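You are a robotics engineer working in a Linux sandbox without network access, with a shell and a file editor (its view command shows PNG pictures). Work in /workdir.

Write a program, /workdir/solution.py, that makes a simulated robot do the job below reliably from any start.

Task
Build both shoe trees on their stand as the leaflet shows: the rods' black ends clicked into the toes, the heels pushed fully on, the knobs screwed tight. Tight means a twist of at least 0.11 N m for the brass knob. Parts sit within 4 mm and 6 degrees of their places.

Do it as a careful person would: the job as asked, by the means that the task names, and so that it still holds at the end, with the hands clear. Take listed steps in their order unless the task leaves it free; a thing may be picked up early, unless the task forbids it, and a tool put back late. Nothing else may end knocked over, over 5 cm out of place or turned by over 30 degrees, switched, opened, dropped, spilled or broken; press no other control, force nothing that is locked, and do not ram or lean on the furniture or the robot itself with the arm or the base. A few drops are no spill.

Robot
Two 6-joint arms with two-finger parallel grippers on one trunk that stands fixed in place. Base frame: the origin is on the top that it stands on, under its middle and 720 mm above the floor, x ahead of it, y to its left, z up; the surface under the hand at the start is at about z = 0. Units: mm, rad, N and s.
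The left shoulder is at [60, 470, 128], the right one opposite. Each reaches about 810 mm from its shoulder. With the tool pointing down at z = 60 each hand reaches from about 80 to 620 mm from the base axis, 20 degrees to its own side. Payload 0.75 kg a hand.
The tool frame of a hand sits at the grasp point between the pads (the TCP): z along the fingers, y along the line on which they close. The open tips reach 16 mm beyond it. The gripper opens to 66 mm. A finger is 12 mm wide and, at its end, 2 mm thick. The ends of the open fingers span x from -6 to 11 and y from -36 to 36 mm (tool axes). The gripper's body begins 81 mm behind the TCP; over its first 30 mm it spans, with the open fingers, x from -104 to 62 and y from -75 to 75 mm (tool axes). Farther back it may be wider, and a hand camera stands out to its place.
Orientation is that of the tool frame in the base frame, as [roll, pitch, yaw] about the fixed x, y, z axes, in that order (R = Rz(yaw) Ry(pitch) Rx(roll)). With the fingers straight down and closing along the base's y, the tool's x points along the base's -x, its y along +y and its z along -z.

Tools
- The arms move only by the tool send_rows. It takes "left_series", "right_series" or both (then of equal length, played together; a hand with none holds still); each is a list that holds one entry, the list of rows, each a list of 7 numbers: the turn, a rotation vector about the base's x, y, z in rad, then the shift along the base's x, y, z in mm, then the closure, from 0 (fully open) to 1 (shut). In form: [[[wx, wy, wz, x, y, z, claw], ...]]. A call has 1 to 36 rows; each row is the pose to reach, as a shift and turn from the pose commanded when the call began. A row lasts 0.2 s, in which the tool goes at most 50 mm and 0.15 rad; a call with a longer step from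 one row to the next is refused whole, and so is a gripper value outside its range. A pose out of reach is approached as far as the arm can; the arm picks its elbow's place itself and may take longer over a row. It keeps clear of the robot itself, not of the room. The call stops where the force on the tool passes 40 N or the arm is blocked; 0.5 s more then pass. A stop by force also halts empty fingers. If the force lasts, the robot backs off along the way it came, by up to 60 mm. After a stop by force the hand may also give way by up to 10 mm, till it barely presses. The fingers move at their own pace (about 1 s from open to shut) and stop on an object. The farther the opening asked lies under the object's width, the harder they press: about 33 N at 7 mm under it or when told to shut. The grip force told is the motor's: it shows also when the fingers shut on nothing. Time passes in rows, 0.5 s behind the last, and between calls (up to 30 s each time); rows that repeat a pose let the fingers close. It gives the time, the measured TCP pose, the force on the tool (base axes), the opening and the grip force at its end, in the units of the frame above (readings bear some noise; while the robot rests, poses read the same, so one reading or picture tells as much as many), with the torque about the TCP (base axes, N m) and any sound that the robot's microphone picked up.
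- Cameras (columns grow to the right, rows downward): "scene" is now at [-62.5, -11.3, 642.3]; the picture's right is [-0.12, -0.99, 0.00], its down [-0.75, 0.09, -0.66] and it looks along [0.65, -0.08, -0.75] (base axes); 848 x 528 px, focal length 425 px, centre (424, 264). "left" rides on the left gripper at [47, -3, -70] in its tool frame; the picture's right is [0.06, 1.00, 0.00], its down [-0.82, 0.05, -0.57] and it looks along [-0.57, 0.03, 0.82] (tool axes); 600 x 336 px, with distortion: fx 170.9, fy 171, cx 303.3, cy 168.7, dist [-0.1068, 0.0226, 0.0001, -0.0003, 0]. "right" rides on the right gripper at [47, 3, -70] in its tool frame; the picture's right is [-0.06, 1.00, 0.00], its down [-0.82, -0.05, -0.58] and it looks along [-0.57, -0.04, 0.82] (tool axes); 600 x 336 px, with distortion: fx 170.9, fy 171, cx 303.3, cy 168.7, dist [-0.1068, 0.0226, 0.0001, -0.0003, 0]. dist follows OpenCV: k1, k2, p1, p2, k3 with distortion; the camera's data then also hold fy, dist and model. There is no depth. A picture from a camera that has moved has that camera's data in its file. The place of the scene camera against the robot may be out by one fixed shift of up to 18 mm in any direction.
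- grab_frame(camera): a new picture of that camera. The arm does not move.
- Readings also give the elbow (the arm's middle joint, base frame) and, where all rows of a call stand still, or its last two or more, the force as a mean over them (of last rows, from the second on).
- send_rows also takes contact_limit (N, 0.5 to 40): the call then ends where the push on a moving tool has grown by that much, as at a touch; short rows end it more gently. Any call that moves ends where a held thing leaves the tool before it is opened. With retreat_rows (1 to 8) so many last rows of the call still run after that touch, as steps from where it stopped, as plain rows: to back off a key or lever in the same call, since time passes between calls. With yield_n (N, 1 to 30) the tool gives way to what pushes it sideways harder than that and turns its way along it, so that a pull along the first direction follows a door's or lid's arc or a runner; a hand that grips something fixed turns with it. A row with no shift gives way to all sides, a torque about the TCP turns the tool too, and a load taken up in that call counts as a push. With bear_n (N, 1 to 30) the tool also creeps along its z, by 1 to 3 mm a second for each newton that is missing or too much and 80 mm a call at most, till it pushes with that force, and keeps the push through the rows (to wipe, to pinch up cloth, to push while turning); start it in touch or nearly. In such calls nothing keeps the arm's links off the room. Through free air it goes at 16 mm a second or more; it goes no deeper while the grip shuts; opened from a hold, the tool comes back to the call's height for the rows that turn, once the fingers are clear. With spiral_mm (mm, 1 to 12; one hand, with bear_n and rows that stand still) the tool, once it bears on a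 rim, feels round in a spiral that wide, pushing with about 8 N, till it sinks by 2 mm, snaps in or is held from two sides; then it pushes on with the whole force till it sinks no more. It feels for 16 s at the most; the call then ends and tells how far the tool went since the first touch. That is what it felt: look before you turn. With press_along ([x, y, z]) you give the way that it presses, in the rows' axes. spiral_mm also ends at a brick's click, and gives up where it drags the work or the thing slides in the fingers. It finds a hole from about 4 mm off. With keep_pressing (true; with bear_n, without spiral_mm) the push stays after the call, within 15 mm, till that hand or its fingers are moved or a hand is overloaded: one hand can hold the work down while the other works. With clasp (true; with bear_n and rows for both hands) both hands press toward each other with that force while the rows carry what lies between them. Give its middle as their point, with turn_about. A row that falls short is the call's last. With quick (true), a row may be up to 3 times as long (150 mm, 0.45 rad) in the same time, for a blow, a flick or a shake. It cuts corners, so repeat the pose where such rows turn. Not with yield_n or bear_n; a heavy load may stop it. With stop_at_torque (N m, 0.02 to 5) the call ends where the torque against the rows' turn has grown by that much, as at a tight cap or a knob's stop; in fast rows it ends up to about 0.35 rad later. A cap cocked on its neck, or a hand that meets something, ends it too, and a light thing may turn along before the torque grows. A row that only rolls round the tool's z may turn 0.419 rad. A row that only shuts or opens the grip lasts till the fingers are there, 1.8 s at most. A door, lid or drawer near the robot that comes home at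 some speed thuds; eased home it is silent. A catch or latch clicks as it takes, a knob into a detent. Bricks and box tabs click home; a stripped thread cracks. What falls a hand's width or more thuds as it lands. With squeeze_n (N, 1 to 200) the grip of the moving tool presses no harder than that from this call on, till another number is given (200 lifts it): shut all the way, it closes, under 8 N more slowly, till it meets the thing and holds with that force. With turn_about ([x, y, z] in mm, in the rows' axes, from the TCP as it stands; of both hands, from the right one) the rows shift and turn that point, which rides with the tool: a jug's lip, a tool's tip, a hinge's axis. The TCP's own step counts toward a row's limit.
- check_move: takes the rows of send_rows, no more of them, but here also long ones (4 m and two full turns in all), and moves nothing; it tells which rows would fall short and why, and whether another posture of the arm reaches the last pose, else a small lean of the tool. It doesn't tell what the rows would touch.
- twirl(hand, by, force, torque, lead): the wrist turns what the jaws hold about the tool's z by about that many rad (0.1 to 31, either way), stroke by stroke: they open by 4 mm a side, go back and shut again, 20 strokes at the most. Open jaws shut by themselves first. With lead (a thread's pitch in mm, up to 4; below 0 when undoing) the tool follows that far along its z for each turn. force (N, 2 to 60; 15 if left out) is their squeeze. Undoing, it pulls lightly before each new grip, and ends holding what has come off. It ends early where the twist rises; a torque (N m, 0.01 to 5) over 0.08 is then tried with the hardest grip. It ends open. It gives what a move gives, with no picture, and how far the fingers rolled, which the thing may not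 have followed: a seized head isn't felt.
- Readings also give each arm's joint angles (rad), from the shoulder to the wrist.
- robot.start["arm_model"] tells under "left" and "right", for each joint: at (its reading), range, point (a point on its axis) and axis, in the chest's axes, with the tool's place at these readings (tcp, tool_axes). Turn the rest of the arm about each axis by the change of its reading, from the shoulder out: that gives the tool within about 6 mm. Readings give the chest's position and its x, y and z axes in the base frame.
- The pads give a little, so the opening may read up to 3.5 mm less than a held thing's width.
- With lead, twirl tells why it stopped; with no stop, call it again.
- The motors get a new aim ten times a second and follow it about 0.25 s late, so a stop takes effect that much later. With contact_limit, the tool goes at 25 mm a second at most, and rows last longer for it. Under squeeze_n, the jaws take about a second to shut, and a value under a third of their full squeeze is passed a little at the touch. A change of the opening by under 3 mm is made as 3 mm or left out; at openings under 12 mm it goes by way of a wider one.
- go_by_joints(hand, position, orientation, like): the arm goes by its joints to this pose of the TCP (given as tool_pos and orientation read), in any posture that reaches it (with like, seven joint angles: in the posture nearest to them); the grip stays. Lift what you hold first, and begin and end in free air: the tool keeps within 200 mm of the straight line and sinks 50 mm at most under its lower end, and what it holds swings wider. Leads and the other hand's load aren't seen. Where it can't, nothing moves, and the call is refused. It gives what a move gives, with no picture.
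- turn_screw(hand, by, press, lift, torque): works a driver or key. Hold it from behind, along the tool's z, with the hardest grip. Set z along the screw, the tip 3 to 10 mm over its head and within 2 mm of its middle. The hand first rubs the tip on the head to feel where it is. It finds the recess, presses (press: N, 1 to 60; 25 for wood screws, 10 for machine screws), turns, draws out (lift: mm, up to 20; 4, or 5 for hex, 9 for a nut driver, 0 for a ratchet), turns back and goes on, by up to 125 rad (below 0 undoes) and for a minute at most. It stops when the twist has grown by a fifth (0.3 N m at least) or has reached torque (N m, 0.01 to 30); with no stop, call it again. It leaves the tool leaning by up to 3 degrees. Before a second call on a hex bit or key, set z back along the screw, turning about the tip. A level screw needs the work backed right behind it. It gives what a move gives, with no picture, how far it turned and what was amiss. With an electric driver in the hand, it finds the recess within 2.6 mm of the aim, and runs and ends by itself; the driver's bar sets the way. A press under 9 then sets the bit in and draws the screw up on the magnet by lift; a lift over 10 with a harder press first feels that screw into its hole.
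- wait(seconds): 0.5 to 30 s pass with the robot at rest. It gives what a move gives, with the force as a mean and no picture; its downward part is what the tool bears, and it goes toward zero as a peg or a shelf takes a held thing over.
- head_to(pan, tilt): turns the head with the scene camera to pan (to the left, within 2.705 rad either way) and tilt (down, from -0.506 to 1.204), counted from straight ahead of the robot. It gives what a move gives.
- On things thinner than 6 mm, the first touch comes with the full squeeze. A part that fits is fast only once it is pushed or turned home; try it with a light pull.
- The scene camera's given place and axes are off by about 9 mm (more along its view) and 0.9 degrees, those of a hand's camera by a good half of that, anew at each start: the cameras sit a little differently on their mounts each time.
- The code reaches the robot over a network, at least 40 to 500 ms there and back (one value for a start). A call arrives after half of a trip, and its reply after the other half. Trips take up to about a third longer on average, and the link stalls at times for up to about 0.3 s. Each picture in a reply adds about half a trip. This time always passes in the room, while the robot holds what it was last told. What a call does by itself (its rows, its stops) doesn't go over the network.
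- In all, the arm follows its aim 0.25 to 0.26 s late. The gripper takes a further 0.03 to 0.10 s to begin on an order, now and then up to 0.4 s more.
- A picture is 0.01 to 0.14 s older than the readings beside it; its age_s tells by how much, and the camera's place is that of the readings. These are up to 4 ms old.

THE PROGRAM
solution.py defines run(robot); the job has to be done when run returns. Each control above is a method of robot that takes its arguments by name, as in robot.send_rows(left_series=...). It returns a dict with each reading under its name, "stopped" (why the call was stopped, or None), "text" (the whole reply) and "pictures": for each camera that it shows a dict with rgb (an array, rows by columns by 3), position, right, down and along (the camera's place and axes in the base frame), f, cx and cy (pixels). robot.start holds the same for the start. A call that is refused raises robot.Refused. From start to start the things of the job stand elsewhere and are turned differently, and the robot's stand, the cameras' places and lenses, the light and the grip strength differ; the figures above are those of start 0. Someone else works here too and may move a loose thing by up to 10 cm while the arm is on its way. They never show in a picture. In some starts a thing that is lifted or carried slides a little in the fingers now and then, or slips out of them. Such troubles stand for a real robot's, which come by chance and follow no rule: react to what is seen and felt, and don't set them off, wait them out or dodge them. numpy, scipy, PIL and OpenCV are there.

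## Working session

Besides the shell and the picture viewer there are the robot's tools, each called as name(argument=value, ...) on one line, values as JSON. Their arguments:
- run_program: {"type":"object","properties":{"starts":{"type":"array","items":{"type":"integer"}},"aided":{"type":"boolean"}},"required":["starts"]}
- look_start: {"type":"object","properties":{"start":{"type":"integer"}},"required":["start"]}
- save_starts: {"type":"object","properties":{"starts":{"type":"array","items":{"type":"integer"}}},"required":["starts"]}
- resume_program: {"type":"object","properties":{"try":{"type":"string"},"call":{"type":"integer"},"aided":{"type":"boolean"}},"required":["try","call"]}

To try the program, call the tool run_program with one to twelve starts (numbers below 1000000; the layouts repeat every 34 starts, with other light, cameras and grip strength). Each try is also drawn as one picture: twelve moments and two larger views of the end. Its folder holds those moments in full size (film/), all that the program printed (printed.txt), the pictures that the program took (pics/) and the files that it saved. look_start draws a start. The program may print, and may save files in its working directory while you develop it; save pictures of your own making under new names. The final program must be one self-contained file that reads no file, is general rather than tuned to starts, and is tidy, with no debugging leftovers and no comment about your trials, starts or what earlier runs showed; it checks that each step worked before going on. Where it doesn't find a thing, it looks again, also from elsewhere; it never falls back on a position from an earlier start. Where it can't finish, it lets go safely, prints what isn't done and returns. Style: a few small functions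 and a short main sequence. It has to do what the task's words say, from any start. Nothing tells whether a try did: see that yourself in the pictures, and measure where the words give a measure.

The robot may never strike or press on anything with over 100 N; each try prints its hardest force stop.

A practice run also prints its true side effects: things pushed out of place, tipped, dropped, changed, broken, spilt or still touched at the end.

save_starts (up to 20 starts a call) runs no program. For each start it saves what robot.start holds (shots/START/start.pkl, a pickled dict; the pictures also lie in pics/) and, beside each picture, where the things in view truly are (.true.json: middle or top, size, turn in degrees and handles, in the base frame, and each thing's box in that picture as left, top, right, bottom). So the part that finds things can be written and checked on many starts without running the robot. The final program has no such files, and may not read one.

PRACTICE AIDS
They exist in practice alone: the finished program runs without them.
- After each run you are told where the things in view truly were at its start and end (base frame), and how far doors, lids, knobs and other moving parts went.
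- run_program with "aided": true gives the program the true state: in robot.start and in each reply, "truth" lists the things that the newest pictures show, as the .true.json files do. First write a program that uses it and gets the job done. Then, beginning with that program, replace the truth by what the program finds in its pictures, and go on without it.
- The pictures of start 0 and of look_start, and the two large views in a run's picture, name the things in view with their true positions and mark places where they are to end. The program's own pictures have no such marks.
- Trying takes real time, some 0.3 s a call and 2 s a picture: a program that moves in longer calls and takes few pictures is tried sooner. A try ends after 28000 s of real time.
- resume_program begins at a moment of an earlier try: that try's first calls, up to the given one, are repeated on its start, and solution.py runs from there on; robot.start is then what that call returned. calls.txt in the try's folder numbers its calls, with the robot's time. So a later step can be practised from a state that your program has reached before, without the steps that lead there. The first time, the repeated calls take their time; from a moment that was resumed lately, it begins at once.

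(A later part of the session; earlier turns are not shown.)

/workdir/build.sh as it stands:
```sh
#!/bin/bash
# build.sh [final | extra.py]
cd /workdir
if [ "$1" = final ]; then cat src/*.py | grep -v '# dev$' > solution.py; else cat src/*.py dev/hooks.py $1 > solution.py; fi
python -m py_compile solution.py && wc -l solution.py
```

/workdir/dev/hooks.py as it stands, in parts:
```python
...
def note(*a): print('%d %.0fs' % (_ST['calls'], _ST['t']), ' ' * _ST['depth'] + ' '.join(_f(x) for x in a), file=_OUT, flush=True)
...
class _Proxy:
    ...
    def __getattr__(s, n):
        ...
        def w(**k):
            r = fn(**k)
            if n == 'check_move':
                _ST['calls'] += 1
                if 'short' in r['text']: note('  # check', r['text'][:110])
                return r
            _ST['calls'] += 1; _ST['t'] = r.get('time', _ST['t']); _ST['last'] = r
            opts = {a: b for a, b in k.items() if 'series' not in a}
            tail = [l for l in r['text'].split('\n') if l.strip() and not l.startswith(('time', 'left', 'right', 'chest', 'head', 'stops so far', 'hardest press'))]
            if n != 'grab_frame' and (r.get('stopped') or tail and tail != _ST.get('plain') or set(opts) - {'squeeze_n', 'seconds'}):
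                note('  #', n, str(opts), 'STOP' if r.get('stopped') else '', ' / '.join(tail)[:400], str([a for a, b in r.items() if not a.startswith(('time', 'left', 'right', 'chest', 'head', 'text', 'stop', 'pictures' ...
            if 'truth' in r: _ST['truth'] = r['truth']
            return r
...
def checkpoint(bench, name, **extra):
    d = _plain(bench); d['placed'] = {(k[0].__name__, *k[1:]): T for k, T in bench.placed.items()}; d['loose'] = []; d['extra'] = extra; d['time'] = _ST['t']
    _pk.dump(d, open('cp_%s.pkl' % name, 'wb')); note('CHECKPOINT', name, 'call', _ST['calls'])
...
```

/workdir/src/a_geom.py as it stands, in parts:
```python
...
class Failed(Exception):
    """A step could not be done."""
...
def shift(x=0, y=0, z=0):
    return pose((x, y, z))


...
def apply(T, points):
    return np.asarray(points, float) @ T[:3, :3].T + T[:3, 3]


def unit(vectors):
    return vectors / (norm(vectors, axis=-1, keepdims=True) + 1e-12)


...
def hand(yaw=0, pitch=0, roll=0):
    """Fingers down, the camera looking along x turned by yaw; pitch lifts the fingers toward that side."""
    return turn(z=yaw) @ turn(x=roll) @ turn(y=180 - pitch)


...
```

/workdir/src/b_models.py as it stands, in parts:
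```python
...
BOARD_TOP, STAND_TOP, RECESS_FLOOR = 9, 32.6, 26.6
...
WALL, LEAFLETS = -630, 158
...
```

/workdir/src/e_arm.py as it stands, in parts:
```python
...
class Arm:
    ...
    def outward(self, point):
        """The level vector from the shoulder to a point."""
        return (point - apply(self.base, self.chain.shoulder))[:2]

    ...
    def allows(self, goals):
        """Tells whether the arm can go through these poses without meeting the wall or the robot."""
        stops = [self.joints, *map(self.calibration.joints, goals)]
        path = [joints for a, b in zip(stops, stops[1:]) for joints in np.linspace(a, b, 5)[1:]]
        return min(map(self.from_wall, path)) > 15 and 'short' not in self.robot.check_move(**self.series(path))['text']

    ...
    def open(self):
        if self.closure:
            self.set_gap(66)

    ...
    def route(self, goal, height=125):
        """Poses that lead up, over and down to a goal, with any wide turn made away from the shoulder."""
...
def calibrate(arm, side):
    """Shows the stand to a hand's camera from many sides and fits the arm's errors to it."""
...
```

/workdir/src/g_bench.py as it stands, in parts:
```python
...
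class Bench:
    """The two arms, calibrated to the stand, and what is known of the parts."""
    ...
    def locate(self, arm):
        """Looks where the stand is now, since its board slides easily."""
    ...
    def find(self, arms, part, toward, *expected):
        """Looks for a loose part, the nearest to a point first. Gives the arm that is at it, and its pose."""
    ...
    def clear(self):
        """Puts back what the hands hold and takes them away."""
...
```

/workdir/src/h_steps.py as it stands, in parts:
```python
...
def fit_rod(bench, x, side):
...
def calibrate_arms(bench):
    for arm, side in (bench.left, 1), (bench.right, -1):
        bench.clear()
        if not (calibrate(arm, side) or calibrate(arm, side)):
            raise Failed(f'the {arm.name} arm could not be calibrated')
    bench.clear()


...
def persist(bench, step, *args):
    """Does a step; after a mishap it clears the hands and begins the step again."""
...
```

```bash
cd /workdir; cat src/d_chain.py | head -60; grep -n check_move runs/030_start4081/calls.txt | tail -5 | cut -c1-400; tail -5 runs/030_start4081/calls.txt | cut -c1-300; grep -h '# check' runs/02[689]_start*/log.txt | cut -c1-160 | sed 's/^[0-9]* [0-9]*s *//' | sed 's/[0-9]\+/N/g' | sort | uniq -c | sort -rn | head
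```

```text
# ---------------------------------------------------------------- arms

JOINTS = [0, 1, 3, 4, 5, 6]


class Chain:
    """An arm's kinematics as its motors read them, in the base frame."""

    def __init__(self, model, chest):
        self.zero = np.array(model['at'])[JOINTS]
        self.limits = np.array(model['range'])[JOINTS]
        self.points = np.array(model['point'])[JOINTS] + chest
        self.axes = unit(np.array(model['axis'])[JOINTS])
        axes = Rotation.from_matrix(np.array(model['tool_axes']).T).as_matrix()
        self.tool = pose(np.add(model['tcp'], chest), axes)
        self.shoulder = self.points[1]

    def forward(self, joints, jacobian=False):
        T, points, axes = np.eye(4), [], []
        for point, axis, angle in zip(self.points, self.axes, joints - self.zero):
            points.append(T[:3, :3] @ point + T[:3, 3])
            axes.append(T[:3, :3] @ axis)
            R = cv2.Rodrigues(axis * angle)[0]
            T = T @ pose(point - R @ point, R)
        T = T @ self.tool
        return (T, np.c_[np.cross(axes, T[:3, 3] - points), axes].T) if jacobian else T

    def inverse(self, goal, joints):
        for _ in range(30):
            T, J = self.forward(joints, True)
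            change = np.linalg.solve(J, step_between(T, goal))
            joints = joints + change / max(1, norm(change) / 0.3)
            if norm(change) < 1e-3:
                break
        return joints

    def facing(self, goal):
        """A relaxed posture that is turned toward the goal."""
        now, wanted = (np.arctan2(*(T[:3, 3] - self.shoulder)[1::-1]) for T in (self.tool, goal))
        return np.array([self.zero[0] + self.axes[0, 2] * (wanted - now), 0.1, 1.5, 0, 1.5, 0])

    def elbow(self, joints):
        return apply(self.forward(np.r_[joints[:2], self.zero[2:]]) @ inv(self.tool), self.points[2])

    def comfortable(self, joints):
        inside = (joints > self.limits[:, 0] + 0.06) & (joints < self.limits[:, 1] - 0.06)
        wrist = apply(self.forward(joints) @ inv(self.tool), self.points[4])
        return inside.all() and abs(joints[3]) < 1.7 and joints[4] > 0.3 and norm(wrist - self.shoulder) < 592


class Calibration:
    """What the readings miss: joint offsets, the arm's foot in the stand's frame, the camera's mount."""

    def __init__(self, chain, mount, stand):
        self.chain, self.mount_as_told = chain, mount
        self.foot_as_told = inv(stand) @ shift(*chain.shoulder)
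        self.x = np.zeros(24)
        self.cov = spread((0.008, 2.2), (18, 1.2), (4, 0.5), (0.3, 0.06))
911:911 1669.0 s check_move
912:912 1669.3 s check_move
913:913 1669.8 s check_move
914:914 1670.2 s check_move
915:915 1670.7 s check_move
918 1684.5 s send_rows
919 1686.3 s send_rows
920 1689.5 s send_rows
921 1697.8 s send_rows
922 1702.5 s send_rows
     63 # check right hand would fall short: row N (row N: joint N at its end (N is at the shoulder); short by N.N mm and N.N
     20 # check right hand would fall short: row N, N (row N: the arm would meet the robot's body; short by N.N mm and N.N 
     20 # check right hand would fall short: row N (row N: the arm would meet the robot's body; short by N.N mm and N.N rad
      9 # check right hand would fall short: row N, N, N, N, N, N, N, N, N, N, N, N, N (row N: joint N at its en
      9 # check left hand would fall short: row N, N, N, N, N, N, N, N, N (row N: joint N at its end (N is at the sh
      8 # check right hand would fall short: row N, N, N, N, N, N, N, N, N, N, N, N, N (row N: joint N at its end (
      8 # check right hand would fall short: row N, N, N, N, N, N, N, N, N (row N: joint N at its end (N is at the shoulder
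      7 # check right hand would fall short: row N, N (row N: the arm would meet the robot's body; short by N.N mm and N.N
      4 # check right hand would fall short: row N, N, N, N, N (row N: joint N at its end (N is at the shoulder); short by N.
      4 # check right hand would fall short: row N, N, N, N (row N: the arm would meet the robot's body; short by N.N mm 
```

```bash
cd /workdir; grep -h -A1 -E '  TIP \[' runs/028_start*/log.txt runs/026_start*/log.txt | grep TIP | awk '{$1="";$2="";print}' | head -60
```

```text
  TIP [ 0.7 0. -0.5] [ 0.5 3.5 -1. ] [-10.80 -16.40 1.30]
  TIP [ 0.7 0. -0.5] [-0.4 10.8 -0.5] [-8.50 -13.90 -0.20]
  TIP [ 0.7 0. -0.5] [-0.6 20. -0.6] [-9.90 -14.20 -0.60]
  TIP [ 0.7 0. -0.5] [-0.1 3.2 -1.4] [-10.30 -16.10 0.00]
  TIP [ 0.7 0. -0.5] [-0.2 9.7 -0.7] [-7.60 -13.70 0.50]
  TIP [ 0.7 0. -0.5] [-0.5 19.4 -0.9] [-8.30 -13.50 1.00]
  TIP [ 0.7 0. -0.5] [0.6 3.7 0.1] [-6.00 -13.10 0.40]
  TIP [ 0.7 0. -0.5] [ 0.9 10.6 0. ] [-5.90 -13.20 0.10]
  TIP [ 0.7 0. -0.5] [ 0.8 19.7 -0. ] [-5.20 -13.00 0.20]
  TIP [ 0.7 0. -0.5] [-1.4 5.3 -0.1] [-4.60 -11.60 -0.30]
  TIP [ 0.7 0. -0.5] [-1.2 11.4 -0.6] [-4.50 -12.80 -0.10]
  TIP [ 0.7 0. -0.5] [-1.3 18.6 -0.4] [-4.00 -12.60 -0.10]
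  TIP [ 0.7 0. -0.5] [-0.3 5.9 0.3] [-8.20 -12.20 0.90]
  TIP [ 0.7 0. -0.5] [-0.4 11.3 0.3] [-8.30 -13.70 -0.50]
  TIP [ 0.7 0. -0.5] [-0.2 19.8 -0.6] [-7.70 -13.50 0.00]
  TIP [ 0.7 0. -0.5] [-0.1 4.7 0. ] [-6.40 -13.70 1.00]
  TIP [ 0.7 0. -0.5] [-0.1 10.5 0.2] [-7.80 -13.00 0.70]
  TIP [ 0.7 0. -0.5] [-0.4 19.3 0.4] [-7.20 -12.80 0.90]
  TIP [ 0.7 0. -0.5] [ 0.6 4.8 -0.5] [-5.60 -13.20 -0.70]
  TIP [ 0.7 0. -0.5] [ 0.4 11.6 -0.1] [-4.50 -13.80 -0.10]
  TIP [ 0.7 0. -0.5] [-0.1 19.7 -0.3] [-4.50 -13.30 -0.10]
  TIP [ 0.7 0. -0.5] [-0.5 5.1 -0.3] [-3.00 -12.70 0.60]
  TIP [ 0.7 0. -0.5] [-0.6 11.3 -0.3] [-4.00 -13.20 -0.30]
  TIP [ 0.7 0. -0.5] [-0.7 19.7 -0.5] [-3.80 -14.90 0.10]
  TIP [ 0.7 0. -0.5] [-0.5 4.9 0. ] [-9.20 -13.10 0.40]
  TIP [ 0.7 0. -0.5] [-0.4 9.8 0.1] [-7.50 -13.30 -0.50]
  TIP [ 0.7 0. -0.5] [-0.5 19.5 -0.3] [-8.70 -14.70 -0.30]
  TIP [ 0.7 0. -0.5] [-0.1 4.7 -1.1] [-6.90 -13.50 -0.30]
  TIP [ 0.7 0. -0.5] [-0.4 10.3 -1.1] [-6.40 -13.10 -0.20]
  TIP [ 0.7 0. -0.5] [-0.2 19.2 -0.9] [-7.70 -14.40 0.10]
  TIP [ 0.7 0. -0.5] [ 1.2 4.3 -1.2] [-5.80 -13.30 0.10]
  TIP [ 0.7 0. -0.5] [ 1.1 10.9 -0.6] [-4.60 -13.30 -0.40]
  TIP [ 0.7 0. -0.5] [ 1. 20.3 -0.5] [-3.70 -12.80 0.00]
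  TIP [ 0.7 0. -0.5] [-0. 4.5 -0.9] [-3.40 -12.70 1.30]
  TIP [ 0.7 0. -0.5] [ 0.1 10.1 -0.4] [-3.30 -13.50 0.10]
  TIP [ 0.7 0. -0.5] [-0.5 18.7 -0.7] [-3.10 -13.90 0.00]
  TIP [ 0.7 0. -0.5] [ 0.5 4.2 -0.2] [-8.70 -13.90 -0.20]
  TIP [ 0.7 0. -0.5] [ 0.2 10.8 -0.5] [-8.50 -13.10 0.30]
  TIP [ 0.7 0. -0.5] [ 0.6 20.2 -0.4] [-8.90 -13.20 0.50]
  TIP [ 0.7 0. -0.5] [-0.7 6. -1. ] [-7.30 -12.60 0.10]
  TIP [ 0.7 0. -0.5] [-1.2 13. -1.2] [-7.90 -13.50 1.00]
  TIP [ 0.7 0. -0.5] [-0.5 20. -2.3] [-9.20 -17.20 1.30]
  TIP [ 0.7 0. -0.5] [ 0. 4.7 -0.6] [-4.00 -13.50 -0.20]
  TIP [ 0.7 0. -0.5] [ 0.6 9.5 -0.7] [-2.90 -13.00 0.20]
  TIP [ 0.7 0. -0.5] [ 0.4 19.2 -0.9] [-5.00 -13.40 0.40]
  TIP [ 0.7 0. -0.5] [-0.9 5.1 -1.1] [-3.40 -13.50 -0.10]
  TIP [ 0.7 0. -0.5] [-1.1 11.9 -0.7] [-2.60 -12.90 0.80]
  TIP [ 0.7 0. -0.5] [-1.2 20.3 -1. ] [-2.10 -13.30 1.00]
  TIP [ 0.7 0. -0.5] [ 0.8 3.7 -0.4] [-10.20 -14.10 1.50]
  TIP [ 0.7 0. -0.5] [ 0.3 11. -0.3] [-8.20 -12.60 0.30]
  TIP [ 0.7 0. -0.5] [ 0.4 19.4 -0.2] [-8.90 -13.20 -0.80]
  TIP [ 0.7 0. -0.5] [0.6 4.8 0.3] [-7.10 -13.10 3.00]
  TIP [ 0.7 0. -0.5] [ 0.8 10.1 0.5] [-6.50 -14.00 3.30]
  TIP [ 0.7 0. -0.5] [ 0.8 19.8 0.8] [-6.50 -13.60 4.70]
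  TIP [ 0.7 0. -0.5] [ 0.3 4.3 -0. ] [-5.30 -12.40 2.10]
  TIP [ 0.7 0. -0.5] [ 0.1 10.1 0.2] [-3.50 -14.50 1.00]
  TIP [ 0.7 0. -0.5] [-0.1 18.2 -0.3] [-5.50 -16.20 2.70]
  TIP [ 0.7 0. -0.5] [-1. 4.4 -0.3] [-4.60 -12.30 1.60]
  TIP [ 0.7 0. -0.5] [-1. 11.4 0.1] [-3.70 -13.40 1.30]
  TIP [ 0.7 0. -0.5] [-0.7 19.3 -0.2] [-4.10 -13.70 1.80]
```

```bash
cd /workdir; cat > /tmp/w/pk.py <<'E'
import re,glob
for f in sorted(glob.glob('runs/02[468]_start*/log.txt')):
    s=int(re.search(r'start(\d+)',f).group(1)); out=[]; cur=[]
    for l in open(f):
        if '> fit_rod' in l: out.append('|')
        if 'tip at' in l and cur: out.append('/'.join(cur)); cur=[]
        m=re.search(r' TIP \[([^\]]*)\] \[([^\]]*)\] \[([^\]]*)\]',l)
        if m:
            cur.append('%.0f'%float(m.group(2).split()[1]))
        elif cur and ('set_gap' in l or 'tip Fit' in l): out.append('/'.join(cur)); cur=[]
        m=re.search(r'before (\d+)',l)
        if m: last=m.group(1)
        if 'snap' in l: out.append('snap')
        if 'MISHAP' in l and 'rod' in l: out.append('MISHAP')
    print(f[5:8],s,s%34,' '.join(out)[:260])
E
python /tmp/w/pk.py
```

```text
024 38 4 | 3/4 3/4 4/4 5/5 4/5 4/5 5/5 5/5 5/10/19 snap | 3/9/19 snap | 5/11/20 snap | 5/8/9 5/10/19 snap MISHAP
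024 40 6 | 5/12/21 snap | 3/10/19 snap | 5/11/20 snap | 4/11/20 snap
024 41 7 | 5/10/19 snap | 4/10/19 snap | 4/10/19 snap | 0 -0 -0 0 5/11/19 snap
024 42 8 | 5/11/19 snap | 5/11/20 snap | -0 5/11/14 1 1 1 4/10/18 snap | 4/11/20 snap
024 43 9 | 5/11/19 snap | 4/11/20 snap | 4/10/20 snap | 4/10/20 snap
024 44 10 | 0 5/11/20 snap | 4/9/18 snap | -0 5/11/19 snap | -0 -0 4/10/19 snap
024 46 12 | 4/10/21 snap | 5/12/20 snap | 4/11/21 snap | 6/12/20 snap
024 52 18 | -1 6/10/18 snap | 4/11/19 snap | 6/12/20 snap | 5/10/20 snap
024 53 19 | 5/10/19 snap | 3/11/20 snap | 2 4/9/19 | snap | -0 5/10/20 snap
024 57 23 | 5/11/19 snap | 6/10/19 snap | 5/11/20 snap | 4/11/19 snap
024 62 28 | 4/10/19 snap | 5/12/20 snap | 7/13/21 snap | 1 1 5/11/21 snap
024 66 32 | 5/11/20 snap | 5/11/20 snap | 1 6/11/20 snap | 1 1 4/11/20 snap
026 1033 13 | 5/11/20 snap | 4/11/20 snap | 5/10/20 snap | 0 4/10/20 snap
026 1034 14 | 5/11/20 snap | 5/11/20 snap | 4/11/19 snap | 5/12/20 snap
026 1035 15 | 5/10/20 snap | 1 5/11/20 snap | 3/10/18 snap | 1 1 4/10/20 snap
026 1037 17 | 6/10/19 snap | 5/10/20 snap | 4/10/18 snap | 5/10/19 snap
026 1040 20 | 5/10/19 snap | 5/11/20 snap | 3/10/19 snap | 5/11/20 snap
026 1041 21 | 4/11/20 snap | 4/11/20 snap | 4/11/20 snap | 5/11/20 snap
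026 1042 22 | 5/11/20 snap | 5/11/20 snap | 5/10/20 snap | 4/12/20 snap
026 1044 24 | 5/11/19 snap | 5/11/19 snap | 4/11/20 snap | MISHAP | MISHAP | MISHAP | MISHAP | MISHAP | MISHAP | MISHAP
026 1046 26 | 1 5/11/20 snap | 4/11/19 snap | 5/11/20 snap | 4/11/20 snap
026 1049 29 | 4/10/20 snap | 5/11/20 snap | 4/11/19 snap | 5/11/20 snap
026 1050 30 | 3/10/19 snap | 5/12/20 snap | 5/11/20 snap | 5/11/20 snap
026 1051 31 | 4/11/20 snap | 5/11/20 snap | 4/10/20 snap | 4/11/19 snap
028 3060 0 | 4/11/20 snap | 3/10/19 snap | 4/11/20 snap | 5/11/19 snap
028 3062 2 | 6/11/20 snap | 5/10/19 snap | 5/12/20 snap | 5/11/20 snap
028 3068 8 | 5/10/20 snap | 5/10/19 snap | 4/11/20 snap | 4/10/19 snap
028 3071 11 | 4/11/20 | MISHAP | MISHAP | MISHAP | MISHAP | snap | 6/13/20 snap | 5/10/19 snap | 5/12/20 snap
028 3076 16 | 4/11/19 snap | 5/10/20 snap | 4/10/18 snap | 4/11/19 snap
028 3080 20 | 4/11/19 snap | 4/11/19 snap | 5/12/21 snap | -0 4/11/19 snap
028 3083 23 | 5/10/20 snap | -0 5/11/19 snap | 5/10/20 snap | -0 -0 6/12/19 snap
028 3084 24 | 5/11/20 snap | 5/11/19 snap | 5/11/20 snap | 5/11/20 snap
028 3088 28 | 0 0 0 1 2 0 5/10/19 snap | 4/12/20 snap | 1 1 4/9/18 snap | 6/12/20 snap
028 3092 32 | 4/11/19 snap | 4/11/20 snap | 1 1 1 4/10/20 snap | 4/11/20 snap
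028 3093 33 | 5/11/20 snap | 5/12/20 snap | 1 2 2 4/8/18 snap | 5/11/19 snap
028 3118 24 | 3/10/20 snap | MISHAP | 5/11/20 snap | 5/10/19 snap | 5/11/20 snap
```

```bash
cd /workdir; grep -h '# check' runs/02[689]_start*/log.txt | cut -c1-170 | sed 's/^[0-9]* [0-9]*s *//' | grep -o 'joint [0-9] at its end.*' | cut -c1-90 | sed 's/by [0-9.]* mm.*//' | sort | uniq -c
cat > dev/y1.py <<'E'
def dev_run(robot):
    bench = Bench(robot)
    if bench.stand[1, 3] > 0:
        calibrate_arms(bench); persist(bench, seat_toe, 50); checkpoint(bench, 'toe')
        global peck
        _p, n = peck, [0]
        def peck(*a):
            n[0] += 1
            if n[0] > 4: raise Failed('enough')
            return _p(*a)
        with suppress(Failed): fit_rod(bench, 50, 15)
        return
    bench.clear(); calibrate(bench.right, -1); bench.clear(); bench.locate(bench.right); checkpoint(bench, 'cal')
    arm, T = bench.find([bench.right], Heel, apply(inv(bench.stand), (170, -385, 0)))
    note('HEEL at', T, bench.stand @ T)
    for dx in 0, -4, -9:
        T1 = shift(dx) @ T; bench.back = min(bench.back, LEAFLETS)
        for z in 22, 32:
            for yaw in 90, -90, 0, 180:
                row = []
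                for pitch in range(-60, 61, 15):
                    grip = shift(0, 8 * (yaw % 180 > 0), z) @ hand(yaw, pitch) @ shift(-3, 0, -16)
                    room = bench.room(arm, T1 @ grip, 66)
                    s = '%d:%.0f' % (pitch, max(room, -99))
                    if room > -3:
                        for m in (0, 0), (6, -4):
                            nearer = shift(*-m[0] * unit(arm.outward(T1[:3, 3])), m[1]) @ T1 @ grip
                            s += 'Y' if arm.allows([*arm.route(T1 @ grip @ shift(z=-55)), nearer]) else 'n'
                        s += '>%.0f' % max(-99, bench.room(arm, shift(-50, -118, STAND_TOP) @ grip, 66))
                    row.append(s)
                note('MAP', dx, z, yaw, ' '.join(row))
E
sed -i "s/r\['text'\]\[:110\]/r['text'][:230]/" dev/hooks.py; ./build.sh dev/y1.py
```

```text
      8 joint 6 at its end (
      3 joint 6 at its end (1 is at the s
     11 joint 6 at its end (1 is at the sh
      2 joint 6 at its end (1 is at the shou
      5 joint 6 at its end (1 is at the shoul
      8 joint 6 at its end (1 is at the shoulder
     67 joint 6 at its end (1 is at the shoulder); short 
      2 joint 6 at its end (1 is at the shoulder); short by 
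      4 joint 6 at its end (1 is at the shoulder); short by 10.
      2 joint 6 at its end (1 is at the shoulder); short by 7
1971 solution.py
```

run_program(starts=[4099,4081], aided=true)

```text
start 4099: the program ran to its end; ended at 395 s after 204 calls; force stops 0; side effects: trees toe1 is still touched; trees rod3 is still touched; picture: runs/031_start4099/film.png
truly, at the start (base frame, mm): cedar toe piece middle [288.0, 282.0, 35.0], turned -5.0 degrees; cedar heel piece middle [341.0, -442.0, 26.0], turned -153.0 degrees; cedar toe piece middle [402.0, 282.0, 35.0], turned 5.0 degrees; cedar heel piece middle [405.0, -346.0, 35.0], turned -90.0 degrees; steel rod middle [271.0, -217.0, 23.0], turned 0.0 degrees; steel rod middle [321.0, -217.0, 23.0], turned 0.0 degrees; brass knob middle [357.0, 397.0, 20.0], turned 162.0 degrees; steel rod middle [371.0, -217.0, 23.0], turned 0.0 degrees; steel rod middle [421.0, -217.0, 23.0], turned 0.0 degrees; brass knob middle [469.0, 380.0, 20.0], turned 127.0 degrees; shoe tree stand middle [345.0, 25.0, 29.0], turned -90.0 degrees; grey work board middle [345.0, 25.0, 12.0], turned -90.0 degrees; yellow football shirt middle [627.0, 35.0, 35.0], its own corners (two of the hem, then the upper outer ends) [[546.0, 39.0, 2.0], [622.0, 58.0, 1.0], [643.0, -63.0, 1.0], [566.0, 108.0, 3.0]], the middle of its top edge [719.0, -18.0, 2.0], 17% lying open; leaflet middle [608.0, 396.0, 133.0], turned -90.0 degrees; leaflet middle [619.0, -360.0, 133.0], turned -90.0 degrees
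truly, at the end (base frame, mm): cedar toe piece middle [288.0, 282.0, 35.0], turned -5.0 degrees; cedar heel piece middle [341.0, -442.0, 26.0], turned -153.0 degrees; cedar toe piece middle [393.0, 96.0, 52.0], turned 0.0 degrees; cedar heel piece middle [405.0, -347.0, 35.0], turned -90.0 degrees; steel rod middle [271.0, -218.0, 23.0], turned 0.0 degrees; steel rod middle [321.0, -218.0, 23.0], turned 0.0 degrees; brass knob middle [357.0, 396.0, 20.0], turned 162.0 degrees; steel rod middle [371.0, -218.0, 23.0], turned 0.0 degrees; steel rod middle [409.0, -36.0, 49.0], turned 1.0 degrees; brass knob middle [469.0, 379.0, 20.0], turned 127.0 degrees; shoe tree stand middle [344.0, 24.0, 29.0], turned -90.0 degrees; grey work board middle [345.0, 24.0, 12.0], turned -90.0 degrees; yellow football shirt middle [627.0, 35.0, 35.0], its own corners (two of the hem, then the upper outer ends) [[546.0, 39.0, 2.0], [622.0, 58.0, 1.0], [643.0, -63.0, 1.0], [566.0, 108.0, 3.0]], the middle of its top edge [719.0, -18.0, 2.0], 17% lying open; leaflet middle [608.0, 396.0, 133.0], turned -90.0 degrees; leaflet middle [619.0, -360.0, 133.0], turned -90.0 degrees

start 4081: the program ran to its end; ended at 164 s after 180 calls; force stops 0; side effects: none; picture: runs/031_start4081/film.png
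truly, at the start (base frame, mm): cedar toe piece middle [288.0, 232.0, 35.0], turned -5.0 degrees; cedar heel piece middle [177.0, -384.0, 31.0], turned -105.0 degrees; cedar toe piece middle [402.0, 232.0, 35.0], turned 5.0 degrees; cedar heel piece middle [268.0, -422.0, 35.0], turned -90.0 degrees; steel rod middle [271.0, -267.0, 23.0], turned 0.0 degrees; steel rod middle [321.0, -267.0, 23.0], turned 0.0 degrees; brass knob middle [260.0, 334.0, 20.0], turned -172.0 degrees; steel rod middle [371.0, -267.0, 23.0], turned 0.0 degrees; steel rod middle [421.0, -267.0, 23.0], turned 0.0 degrees; brass knob middle [440.0, 338.0, 20.0], turned -80.0 degrees; leaflet middle [619.0, -410.0, 133.0], turned -90.0 degrees; shoe tree stand middle [345.0, -25.0, 29.0], turned -90.0 degrees; grey work board middle [345.0, -25.0, 12.0], turned -90.0 degrees; leaflet middle [609.0, 354.0, 133.0], turned -88.0 degrees; yellow football shirt middle [627.0, -15.0, 35.0], its own corners (two of the hem, then the upper outer ends) [[546.0, -10.0, 2.0], [622.0, 8.0, 1.0], [643.0, -113.0, 1.0], [566.0, 58.0, 3.0]], the middle of its top edge [719.0, -68.0, 2.0], 17% lying open
truly, at the end (base frame, mm): cedar toe piece middle [288.0, 232.0, 35.0], turned -5.0 degrees; cedar heel piece middle [177.0, -384.0, 31.0], turned -105.0 degrees; cedar toe piece middle [402.0, 232.0, 35.0], turned 5.0 degrees; cedar heel piece middle [268.0, -422.0, 35.0], turned -90.0 degrees; steel rod middle [271.0, -267.0, 23.0], turned 0.0 degrees; steel rod middle [321.0, -267.0, 23.0], turned 0.0 degrees; brass knob middle [260.0, 334.0, 20.0], turned -172.0 degrees; steel rod middle [371.0, -267.0, 23.0], turned 0.0 degrees; steel rod middle [421.0, -267.0, 23.0], turned 0.0 degrees; brass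 knob middle [440.0, 338.0, 20.0], turned -80.0 degrees; leaflet middle [619.0, -410.0, 133.0], turned -90.0 degrees; shoe tree stand middle [345.0, -25.0, 29.0], turned -90.0 degrees; leaflet middle [609.0, 354.0, 133.0], turned -88.0 degrees; grey work board middle [345.0, -25.0, 12.0], turned -90.0 degrees
```

```bash
cd /workdir; sed -n '/> fit_rod/,$p' runs/031_start4099/log.txt | grep -v '  move \|settle' | cut -c1-250 | tail -70; grep -E 'MAP|HEEL at' runs/031_start4081/log.txt | cut -c1-220; grep '# check' runs/031_start4081/log.txt | cut -c30-240 | head -8
```

```text
133 266s > fit_rod  50 15
133 266s  > press  50
133 266s   > clear 
134 271s   clear -> None
138 276s   anchor  <0.3 0.5 0.1 | h0.0 z(-0.0 -0.0 +)> -> None
139 278s   set_gap left 0 ->  gap 0.00 N 23.00
145 297s  press -> None
149 302s  fit_part pic37 SeatedToe <50.0 13.0 26.6 | h-0.0 z(0.0 0.0 +)> arr -> Fit(0.84 n82 <50.1 13.2 26.5 | h0.5 z(-0.0 -0.0 +)> [-0.3  0.1 -0.1  0.  -0.   0.5])
149 302s  fit_part pic37 SeatedToe <50.0 17.0 26.6 | h-0.0 z(0.0 0.0 +)> arr -> Fit(0.85 n83 <50.1 13.2 26.5 | h0.5 z(-0.0 -0.0 +)> [-0.3 -3.8 -0.1  0.  -0.   0.5])
149 302s  ROD Fit(0.16 n13 <62.0 13.4 46.8 | h2.0 z(-25.0 2.7 +)> [-3.1  0.  -0.  -3.9 -0.   1.6]) Fit(0.14 n12 <61.2 13.4 46.3 | h4.5 z(-24.7 -3.5 +)> [-3.9 -0.  -0.5 -2.3 -0.   4. ])
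149 302s  > insert_rod  <65.1 13.4 46.8 | h0.5 z(-25.0 -0.2 +)>
149 302s   > find  [right] Rod [65.10 -200 0]
150 302s    sightings pic38 Rod -> [<26.0 -204.0 23.0 | h-0.0 z(0.0 0.0 +)> <76.0 -206.0 23.0 | h-0.0 z(0.0 0.0 +)> <-24.0 -206.0 23.0 | h-0.0 z(0.0 0.0 +)> <-74.0 -206.0 23.0 | h-0.0 z(0.0 0.0 +)> <57.4 -474.2 23.0 | h42.0 z(0.0 0.0 +)> <158.0 -57.4
150 302s    > examine  right Rod <76.0 -206.0 23.0 | h-0.0 z(0.0 0.0 +)>
155 313s     sightings pic39 Rod -> [<75.7 -202.0 23.0 | h-3.0 z(0.0 0.0 +)> <53.8 -159.6 23.0 | h75.0 z(0.0 0.0 +)>]
155 313s      best Fit(1.06 n82 <75.9 -203.3 22.9 | h0.3 z(-0.0 0.0 +)> [-0.2  1.2 -0.1 -0.  -0.  -0.7])
155 313s      fit_part pic39 Rod <75.9 -203.3 22.9 | h0.3 z(-0.0 0.0 +)> arr -> Fit(0.90 n81 <76.0 -203.4 22.8 | h0.3 z(-0.0 0.0 +)> [ 0.  -0.  -0.1 -0.  -0.  -0. ])
155 313s     recognise pic39 Rod <75.7 -202.0 23.0 | h-3.0 z(0.0 0.0 +)> -> <75.9 -203.3 22.9 | h0.3 z(-0.0 0.0 +)>
155 313s     sightings pic39 Knob -> []
155 313s     sightings pic39 Heel -> [<57.9 -374.5 9.0 | h-0.0 z(0.0 0.0 +)>]
155 313s    examine -> <75.9 -203.3 22.9 | h0.3 z(-0.0 0.0 +)>
155 313s   find -> [right <75.9 -203.3 22.9 | h0.3 z(-0.0 0.0 +)>]
156 313s   choose  right Rod <75.9 -203.3 22.9 | h0.3 z(-0.0 0.0 +)> [<0.0 -49.2 8.5 | h90.0 z(0.0 15.0 -)> <0.0 -39.2 8.5 | h90.0 z(0.0 15.0 -)> <0.0 -59.2 8.5 | h90.0 z(0.0 15.0 -)> <-0.0 -50.4 13.0 | h90.0 z(0.0 15.0 -)> <-0.0 -40.4 13.0 | h90.0 z
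156 313s   > take  right Rod <75.9 -203.3 22.9 | h0.3 z(-0.0 0.0 +)> <0.0 -49.2 8.5 | h90.0 z(0.0 15.0 -)>
157 316s    set_gap right 28 ->  gap 28.00 N 0.00
162 327s    fit_part pic40 Rod <75.9 -203.3 22.9 | h0.3 z(-0.0 0.0 +)> arr -> Fit(0.68 n52 <76.3 -202.8 22.9 | h0.3 z(-0.0 -0.0 +)> [ 0.4  0.5 -0.   0.  -0.  -0. ])
165 331s    fit_part pic41 Rod <75.9 -203.3 22.9 | h0.3 z(-0.0 0.0 +)> arr -> Fit(0.44 n32 <76.9 -203.7 22.8 | h0.2 z(-0.0 -0.0 +)> [ 0.9 -0.4 -0.1  0.  -0.  -0. ])
168 335s    set_gap right 0 ->  gap 8.50 N 30.00
168 335s   take -> 
172 344s   tip Fit(0.93 n26 <-45.6 1.3 20.7 | h88.8 z(-16.0 0.4 -)> [-0.   0.2 -0.1 -0.  -5.2 -1.3]) [-1.7 -0.  -0.9]
176 349s   tip Fit(0.78 n18 <-42.9 -0.4 28.0 | h90.4 z(-24.9 -0.1 -)> [ 0.  -0.3  0.1  0.   2.9  1.7]) [  2.2  -0.9 -10.9]
176 349s   mouth Fit(1.00 n16 <64.2 13.4 46.3 | h0.5 z(-25.0 -0.2 +)> [-0.9 -0.  -0.4 -0.  -0.  -0. ])
176 349s   TRUTH rod true [ 66. -72.  47.] mine-true [ 1.8  0.1 -1.7] yaw 0.00 tilt 91 stand [345.0, 24.0, 29.0] -90.00 <70.8 -34.3 40.4 | h-4.6 z(-24.2 8.6 +)>
178 354s   tip at [-0.3 -6.4 -2. ]
179 356s   TIP [ 0.7  0.  -0.5] [-0.4  2.1 -2.9] [-9.10 -19.10 1.20]
184 362s   tip Fit(0.90 n26 <-45.9 0.8 19.8 | h89.2 z(-15.0 0.3 -)> [-0.1  0.2 -0.1 -0.  -6.9 -1.2]) [-1.7 -1.  12.2]
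184 362s   mouth Fit(0.58 n7 <70.5 13.4 43.4 | h0.5 z(-25.0 -0.2 +)> [ 5.4 -0.  -3.3 -0.  -0.  -0. ])
184 362s   TRUTH rod true [ 63. -73.  48.] mine-true [ 0.7 -0.3 -0.6] yaw 4.00 tilt 100 stand [345.0, 24.0, 29.0] -90.00 <60.0 -36.0 53.0 | h5.6 z(-25.1 -10.1 +)>
186 368s   tip at [-0.8 -6.4 -0.9]
187 370s   TIP [ 2.2  0.  -0.5] [ 1.4  1.3 -1.6] [-9.40 -19.10 1.50]
192 376s   tip Fit(0.96 n25 <-45.1 1.1 22.3 | h88.8 z(-18.0 0.4 -)> [ 0.  -0.   0.1 -0.   3.  -0.4]) [-0.5 -0.1 -3.8]
192 376s   mouth Fit(1.00 n16 <63.5 13.4 46.2 | h0.5 z(-25.0 -0.2 +)> [-1.6 -0.  -0.6 -0.  -0.  -0. ])
192 376s   TRUTH rod true [ 66. -73.  47.] mine-true [ 0.  -0.1 -1.3] yaw 1.00 tilt 92 stand [344.0, 24.0, 29.0] -90.00 <66.4 -35.2 44.0 | h-0.6 z(-25.1 2.7 +)>
194 379s   tip at [-1.3 -7.4 -0.2]
195 381s   TIP [-0.8  0.  -0.5] [-0.4  1.2 -2.2] [-10.80 -19.40 1.70]
200 388s   tip Fit(0.97 n28 <-46.3 0.7 18.3 | h89.2 z(-13.3 0.3 -)> [-0.1 -0.1 -0.1  0.  -4.7  0.4]) [ 0.5 -0.2  5.9]
200 388s   mouth Fit(0.94 n15 <63.4 13.4 46.4 | h0.5 z(-25.0 -0.2 +)> [-1.7 -0.  -0.4  0.   0.  -0. ])
200 388s   TRUTH rod true [ 66. -72.  48.] mine-true [-1.  -0.1 -0.1] yaw 2.00 tilt 95 stand [344.0, 24.0, 29.0] -90.00 <63.5 -34.3 50.7 | h2.3 z(-25.0 -4.8 +)>
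202 391s   tip at [ 0.2 -5.7  0.2]
203 394s   TIP [0.7 0.  1. ] [-0.1  1.8 -3.6] [-9.00 -14.90 -0.70]
204 395s      ! enough
204 395s END cpu 32.06
50 116s HEEL at <-164.0 -359.1 3.4 | h-15.2 z(-10.0 -0.1 +)> <190.5 -395.5 3.4 | h-14.6 z(-10.0 -0.2 +)>
58 116s MAP 0 22 90 -60:-99 -45:13YY>-99 -30:26YY>34 -15:27YY>39 0:-99 15:-99 30:25nn>36 45:-99 60:-99
60 116s MAP 0 22 -90 -60:-99 -45:-99 -30:26nn>34 -15:-99 0:-99 15:-99 30:-99 45:-99 60:-99
66 116s MAP 0 22 0 -60:-9 -45:13nn>15 -30:25nn>34 -15:38nn>39 0:-99 15:-99 30:-99 45:-99 60:-99
70 116s MAP 0 22 180 -60:-99 -45:-99 -30:-99 -15:-99 0:-99 15:39nn>40 30:19nn>36 45:-4 60:-14
80 116s MAP 0 32 90 -60:-99 -45:23YY>-99 -30:29YY>44 -15:29YY>49 0:-99 15:-99 30:30nn>46 45:27nn>40 60:-99
84 116s MAP 0 32 -90 -60:-99 -45:9nn>34 -30:29nn>44 -15:-99 0:-99 15:-99 30:-99 45:-99 60:-99
90 116s MAP 0 32 0 -60:-7 -45:13nn>25 -30:35nn>44 -15:48nn>49 0:-99 15:-99 30:-99 45:-99 60:-99
96 116s MAP 0 32 180 -60:-99 -45:-99 -30:-99 -15:-99 0:-99 15:49nn>50 30:29nn>46 45:6nn>40 60:-12
104 116s MAP -4 22 90 -60:-99 -45:13YY>-99 -30:29YY>34 -15:31YY>39 0:-99 15:-99 30:29nn>36 45:-99 60:-99
106 116s MAP -4 22 -90 -60:-99 -45:-99 -30:29nn>34 -15:-99 0:-99 15:-99 30:-99 45:-99 60:-99
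112 116s MAP -4 22 0 -60:-12 -45:12nn>15 -30:25nn>34 -15:43nn>39 0:-99 15:-99 30:-99 45:-99 60:-99
116 116s MAP -4 22 180 -60:-99 -45:-99 -30:-99 -15:-99 0:-99 15:39nn>40 30:19nn>36 45:-4 60:-12
124 116s MAP -4 32 90 -60:-99 -45:23YY>-99 -30:32YY>44 -15:32YY>49 0:-99 15:-99 30:32nn>46 45:-99 60:-99
126 116s MAP -4 32 -90 -60:-99 -45:-99 -30:32nn>44 -15:-99 0:-99 15:-99 30:-99 45:-99 60:-99
132 116s MAP -4 32 0 -60:-7 -45:11nn>25 -30:35nn>44 -15:53nn>49 0:-99 15:-99 30:-99 45:-99 60:-99
138 116s MAP -4 32 180 -60:-99 -45:-99 -30:-99 -15:-99 0:-99 15:49nn>50 30:29nn>46 45:6nn>40 60:-10
146 116s MAP -9 22 90 -60:-99 -45:13YY>-99 -30:31YY>34 -15:35YY>39 0:-99 15:-99 30:30nn>36 45:-99 60:-99
148 116s MAP -9 22 -90 -60:-99 -45:-99 -30:29nn>34 -15:-99 0:-99 15:-99 30:-99 45:-99 60:-99
154 116s MAP -9 22 0 -60:-15 -45:8nn>15 -30:25nn>34 -15:43nn>39 0:-99 15:-99 30:-99 45:-99 60:-99
158 116s MAP -9 22 180 -60:-99 -45:-99 -30:-99 -15:-99 0:-99 15:41nn>40 30:19nn>36 45:-4 60:-12
166 116s MAP -9 32 90 -60:-99 -45:23YY>-99 -30:36YY>44 -15:37YY>49 0:-99 15:-99 30:37nn>46 45:-99 60:-99
168 116s MAP -9 32 -90 -60:-99 -45:-99 -30:37nn>44 -15:-99 0:-99 15:-99 30:-99 45:-99 60:-99
174 116s MAP -9 32 0 -60:-7 -45:7nn>25 -30:35nn>44 -15:53nn>49 0:-99 15:-99 30:-99 45:-99 60:-99
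180 116s MAP -9 32 180 -60:-99 -45:-99 -30:-99 -15:-99 0:-99 15:49nn>50 30:29nn>46 45:6nn>40 60:-10
would fall short: row 12, 13, 14, 15, 16, 17, 18, 19, 20 (row 12: the arm would meet the robot's body; short by 20.0 mm and 0.0 rad; no clear posture reaches the last pose from here)
would fall short: row 12, 13, 14, 15, 16, 17, 18, 19, 20 (row 12: the arm would meet the robot's body; short by 20.0 mm and 0.0 rad; no clear posture reaches the last pose from here)
would fall short: row 7, 8, 9, 10, 11, 12, 13, 14, 15, 16, 17, 18, 19, 20 (row 7: joint 6 at its end (1 is at the shoulder); short by 1.0 mm and 1.972 rad; no clear posture reaches the last pose from here)
would fall short: row 7, 8, 9, 10, 11, 12, 13, 14, 15, 16, 17, 18, 19, 20 (row 7: joint 6 at its end (1 is at the shoulder); short by 1.0 mm and 1.972 rad; no clear posture reaches the last pose from here)
would fall short: row 8, 9, 10, 11, 12, 13, 14, 15, 16 (row 8: joint 6 at its end (1 is at the shoulder); short by 8.0 mm and 2.74 rad; no clear posture reaches the last pose from here; it does with the tool tur
would fall short: row 8, 9, 10, 11, 12, 13, 14, 15, 16 (row 8: joint 6 at its end (1 is at the shoulder); short by 8.0 mm and 2.74 rad; no clear posture reaches the last pose from here)
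would fall short: row 8, 9, 10, 11, 12, 13, 14, 15, 16, 17, 18, 19, 20 (row 8: joint 6 at its end (1 is at the shoulder); short by 0.0 mm and 2.583 rad; no clear posture reaches the last pose from here; it does 
would fall short: row 8, 9, 10, 11, 12, 13, 14, 15, 16, 17, 18, 19, 20 (row 8: joint 6 at its end (1 is at the shoulder); short by 0.0 mm and 2.583 rad; no clear posture reaches the last pose from here)
```

```bash
cd /workdir; cat dev/pv.py; cat src/c_view.py; cat dev/core.py | head -60
```

```text
"""pv.py run n1 n2 ... [-c size] : sheet of logged pictures with fit traces"""
import sys; from core import *
def getpic(run,n):
    d=pickle.load(open(f'/workdir/runs/{run}/p{int(n):03d}.pkl','rb')); p=Picture(d['data']); p.pose=d['pose']; p.tool=d['tool']; p.joints=d['joints']; p.traces=d['traces']
    p.free=np.unpackbits(d['free'])[:p.free.size].reshape(p.free.shape); return p
if __name__=='__main__':
    a=sys.argv[1:]; size=None
    if '-c' in a: k=a.index('-c'); size=int(a[k+1]); a=a[:k]+a[k+2:]
    ims=[];lab=[]
    for x in a:
        if '_start' in x: run=x; continue
        p=getpic(run,x); rgb=255*(np.clip(p.rgb,0,255)/255)**.8*(1-.15*(1-p.free[...,None])*np.array([1,1,0])); lab.append(x)
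        if size:
            sc=max(1,round(400/size)); im=show(rgb,p.traces[-1:],sc); c=np.median(p.traces[-1][0],0) if p.traces else np.array([300,168])
            c=np.int32(np.clip(c,size/2,np.array(rgb.shape[1::-1])-size/2)*sc); h=size*sc//2; ims.append(im[c[1]-h:c[1]+h,c[0]-h:c[0]+h])
        else: ims.append(cv2.resize(show(rgb,p.traces,2),(750,420),interpolation=cv2.INTER_AREA))
    sheet(ims,min(len(ims),4 if size else 2),'/workdir/v/a.png',flip=False,labels=lab)


# ---------------------------------------------------------------- pictures

def ramp(values, low, high):
    return np.clip((values - low) / (high - low), 0, 1)


class Picture:
    """A picture with its lens, its camera's pose and maps of what each pixel may be."""

    def __init__(self, data):
        axes = np.array([data['right'], data['down'], data['along']]).T
        self.pose = pose(data['position'], Rotation.from_matrix(axes).as_matrix())
        self.focal = np.array([data['f'], data.get('fy', data['f'])])
        self.middle = np.array([data['cx'], data['cy']])
        self.dist = np.array(data.get('dist', np.zeros(5)))[:2]
        rgb = cv2.GaussianBlur(data['rgb'].astype(np.float32), (0, 0), 0.6)
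        self.rgb = rgb * self.white_balance(rgb)
        self.maps = self.materials(cv2.GaussianBlur(self.rgb, (0, 0), 0.7))
        self.free = np.ones(rgb.shape[:2], np.uint8)

    @staticmethod
    def white_balance(rgb):
        pixels = rgb[::4, ::4].reshape(-1, 3)
        pixels = pixels[(pixels.mean(1) > 55) & (pixels.max(1) < 250)]
        tints = pixels / pixels.mean(1, keepdims=True)
        tint = np.ones(3)
        for width in (0.3, 0.15, 0.08):
            near = norm(tints - tint, axis=1) < width
            if near.sum() > 50:
                tint = np.median(tints[near], axis=0)
        return (1 / tint).astype(np.float32)

    @staticmethod
    def materials(rgb):
        r, g, b = np.moveaxis(rgb, 2, 0)
        total = r + g + b + 15
        wood = ramp((r - b) / total, 0.035, 0.1)
        redness = (r - 1.8 * g + 0.8 * b) / total
        cedar = wood * ramp(redness, 0.015, 0.05) * ramp(-redness, -0.36, -0.28)
        brass = ramp((g - b) / total, 0.17, 0.25) * ramp(-redness, 0.01, 0.06)
        light = np.log(total) * 1.5
        steel, yellow = light - 1.5 * wood, 4 * (g - b) / total
        return np.dstack([light, -light, wood, -wood, cedar, brass, steel, yellow, light + wood])

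    def pixels(self, points):
        """Where points given in the camera's frame are seen."""
        flat = points[..., :2] / np.maximum(points[..., 2:], 1e-3)
        r2 = np.minimum((flat ** 2).sum(-1, keepdims=True), 9)
        return flat * (1 + self.dist[0] * r2 + self.dist[1] * r2 ** 2) * self.focal + self.middle

    def project(self, points):
        return self.pixels(apply(inv(self.pose), points))

    def rays(self, pixels):
        bent = (np.asarray(pixels, float) - self.middle) / self.focal
        flat = bent
        for _ in range(20):
            r2 = (flat ** 2).sum(-1, keepdims=True)
            flat = (flat + bent / (1 + self.dist[0] * r2 + self.dist[1] * r2 ** 2)) / 2
        return unit(np.concatenate([flat, np.ones_like(r2)], -1)) @ self.pose[:3, :3].T

    def on_level(self, pixels, z):
        rays, eye = self.rays(pixels), self.pose[:3, 3]
        return eye + rays * (z - eye[2]) / np.minimum(rays[..., 2:], -1e-3)

    @staticmethod
    def sample(image, pixels):
        grid = np.clip(pixels, -5, 2000).reshape(len(pixels), -1, 2).astype(np.float32)
        return cv2.remap(image, grid, None, cv2.INTER_LINEAR).reshape(*pixels.shape[:-1], -1)

    def sees(self, pixels):
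        u, v = np.moveaxis(np.rint(np.clip(pixels, 0, 2000)).astype(int), -1, 0)
        rows, columns = self.free.shape
        inside = (u > 2) & (u < columns - 3) & (v > 2) & (v < rows - 3)
        return inside & (self.free[v * inside, u * inside] > 0)

    def hide(self, outline, margin=3):
        """Leaves what lies within an outline of pixels out of later fits."""
        outline = [np.int32(np.clip(outline, -3000, 3000))]
        cv2.fillPoly(self.free, outline, 0)
        cv2.polylines(self.free, outline, True, 0, 2 * margin + 1)

    def cover(self, part, T, margin=3):
        self.hide(cv2.convexHull(np.float32(self.project(apply(T, part.body)))), margin)

    def from_above(self, image, xs, ys, z):
        """A map of the picture laid out on a level, with x down its rows."""
        pixels = self.project(np.stack(np.broadcast_arrays(xs[:, None], ys, z), -1))
        return self.sample(np.ascontiguousarray(image), pixels)[..., 0] * self.sees(pixels)

    def find_edges(self, pixels, normals, cues, reach):
        """Looks along each normal for the edge that has its cue on the inner side."""
        steps = np.arange(-np.ceil(reach.max()) - 3, np.ceil(reach.max()) + 3.1, 0.5)
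        line = pixels[:, None] + steps[:, None] * normals[:, None]
        beside = (normals[:, ::-1] * [1.2, -1.2])[:, None]
        colour = sum(self.sample(self.rgb, line + k * beside) for k in (-1, 0, 1)) / 3
        cue = np.zeros(line.shape[:2])
        for kind in np.unique(cues):
            layer = np.ascontiguousarray(self.maps[..., kind])
            cue[cues == kind] = self.sample(layer, line[cues == kind])[..., 0]
        slope = norm(colour[:, 5:-3] - colour[:, 3:-5], axis=2)
        contrast = np.clip(cue[:, :-8] - cue[:, 8:], 0, 1)
        offsets = steps[4:-4]
        peak = (slope >= np.roll(slope, 1, 1)) & (slope >= np.roll(slope, -1, 1))
        peak &= (np.abs(offsets) <= reach[:, None]) & (contrast > 0.1) & (slope > 3)
        score = peak * contrast * np.sqrt(slope) * np.exp(-(offsets / reach[:, None]) ** 2)
        best, rows = np.clip(score.argmax(1), 1, len(offsets) - 2), np.arange(len(pixels))
        a, b, c = (slope[rows, best + k] for k in (-1, 0, 1))
        offset = offsets[best] + 0.5 * np.clip((a - c) / (2 * (a - 2 * b + c) - 1e-9), -1, 1)
        found = pixels + offset[:, None] * normals
        return found, (score[rows, best] > 0) & self.sees(found)


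class Fit:
    """Fits a model's edges to a picture.

    `place(x)` is the model's pose in the camera's frame; x has a Gaussian prior.
    `edges(eye)` gives points, directions and cues of the edges seen from `eye`.
    `share` is the part of the visible edge points that were found where the fit puts them.
    """

    def __init__(self, picture, edges, place, mean, cov, start=None):
        self.x, self.cov = np.array(mean if start is None else start, float), cov
        self.share, self.count = 0.0, 0
        prior, delta = inv(cov), np.sqrt(np.diag(cov)) * 1e-3
        for narrowing in (1, 0.6, 0.35, 0.2, 0.1, 0):
            T = place(self.x)
            points, directions, cues = edges(inv(T)[:3, 3])
            pixels = picture.pixels(apply(T, points))
            seen = picture.sees(pixels) & (apply(T, points)[:, 2] > 15)
            if seen.sum() < 6:
                return
            points, directions, cues, pixels = points[seen], directions[seen], cues[seen], pixels[seen]
            normals = unit(picture.pixels(apply(T, points + directions)) - pixels)[:, ::-1] * [-1, 1]
            moved = [picture.pixels(apply(place(self.x + d), points)) - pixels for d in np.diag(delta)]
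            J = (np.array(moved) * normals).sum(2).T / delta
            reach = np.clip(3 * np.sqrt(((J @ cov) * J).sum(1)), 2.5, 30)
            reach = np.maximum(narrowing * reach, 2.5)
            found, valid = picture.find_edges(pixels, normals, cues, reach)
            gaps, step = ((found - pixels) * normals).sum(1), np.zeros(len(mean))
            noise = 0.3 ** 2 * (1 + valid.sum() / 20)
            for width in (3, 1.5, 1, 1, 1):
                weights = valid / (1 + ((gaps - J @ step) / (width * reach / 5)) ** 2) / noise
                self.cov = inv(prior + (J.T * weights) @ J)
                step = self.cov @ (J.T @ (weights * gaps) - prior @ (self.x - mean))
            self.x = self.x + step
        good = valid & (np.abs(gaps - J @ step) < 1)
        self.share, self.count = good.mean(), int(good.sum())
        self.trace = pixels, found, good  # dev
import glob,sys,pickle
sys.path.insert(0,'/workdir/dev')
from sheet import *
_src={f.split('/')[-1]:open(f).read() for f in sorted(glob.glob('/workdir/src/*.py'))}
for k in sorted(_src): exec(compile(_src[k],k,'exec'))
np.set_printoptions(precision=2,suppress=True,linewidth=170)
def reading(r,n): return pose(r[n+'_tool_pos'],Rotation.from_euler('xyz',r[n+'_orientation']).as_matrix())
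def show(rgb,traces,sc=2):
    im=cv2.resize(np.uint8(np.clip(rgb,0,255)),None,fx=sc,fy=sc,interpolation=cv2.INTER_CUBIC)
    for px,found,good in traces:
        for u,g in zip(px,good):
            if np.abs(u).max()<3000: cv2.circle(im,tuple(np.int32((u+.5)*sc*16-8)),10,(0,255,0) if g else (255,0,0),-1,cv2.LINE_AA,4)
    return im
def oldmask(p,gap):
    h=(gap-66)*.86
    p.hide([(0,168),(130,168),(238-h,136),(252-h,138),(210-h*1.8,275),(170-h*2,336),(0,336)],6); p.hide([(600,170),(470,175),(360+h,138),(348+h,142),(385+h*1.8,285),(420+h*2,336),(600,336)],6)
def replay(run,name,stand=shift(345,-25,0),verbose=False):
    s,L=load(run); ch=Chain(s['arm_model'][name],np.array([0,0,128.]))
    mount=inv(reading(s,name))@Picture(s['pictures'][name]).pose; cal=Calibration(ch,mount,stand); out={}
    for rnd in (0,1):
      if rnd: cal.cov=cal.cov*9+Calibration(ch,mount,stand).cov*.002
      for i,l in enumerate(L):
        if l['cam']!=name: continue
        p=Picture(l['pic']); q=ch.inverse(p.pose@inv(mount),l['q']); p.gap=l['r'][name+'_finger_gap']; oldmask(p,p.gap)
        p.free[cv2.dilate(p.maps[...,CEDAR],np.ones((5,5)))>.7]=0
        before=cal.camera(q); p.joints=q
        f=cal.fit_stand(p); p.pose=cal.camera(q); p.fit=f; p.q=q; p.tool=cal.tool(q)
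        p.free[:]=1; oldmask(p,p.gap)
        if verbose and not rnd: print(i,round(f.share,2),f.count,step_between(before,p.pose)*[1,1,1,57,57,57])
        out[i]=p
    return cal,out
```

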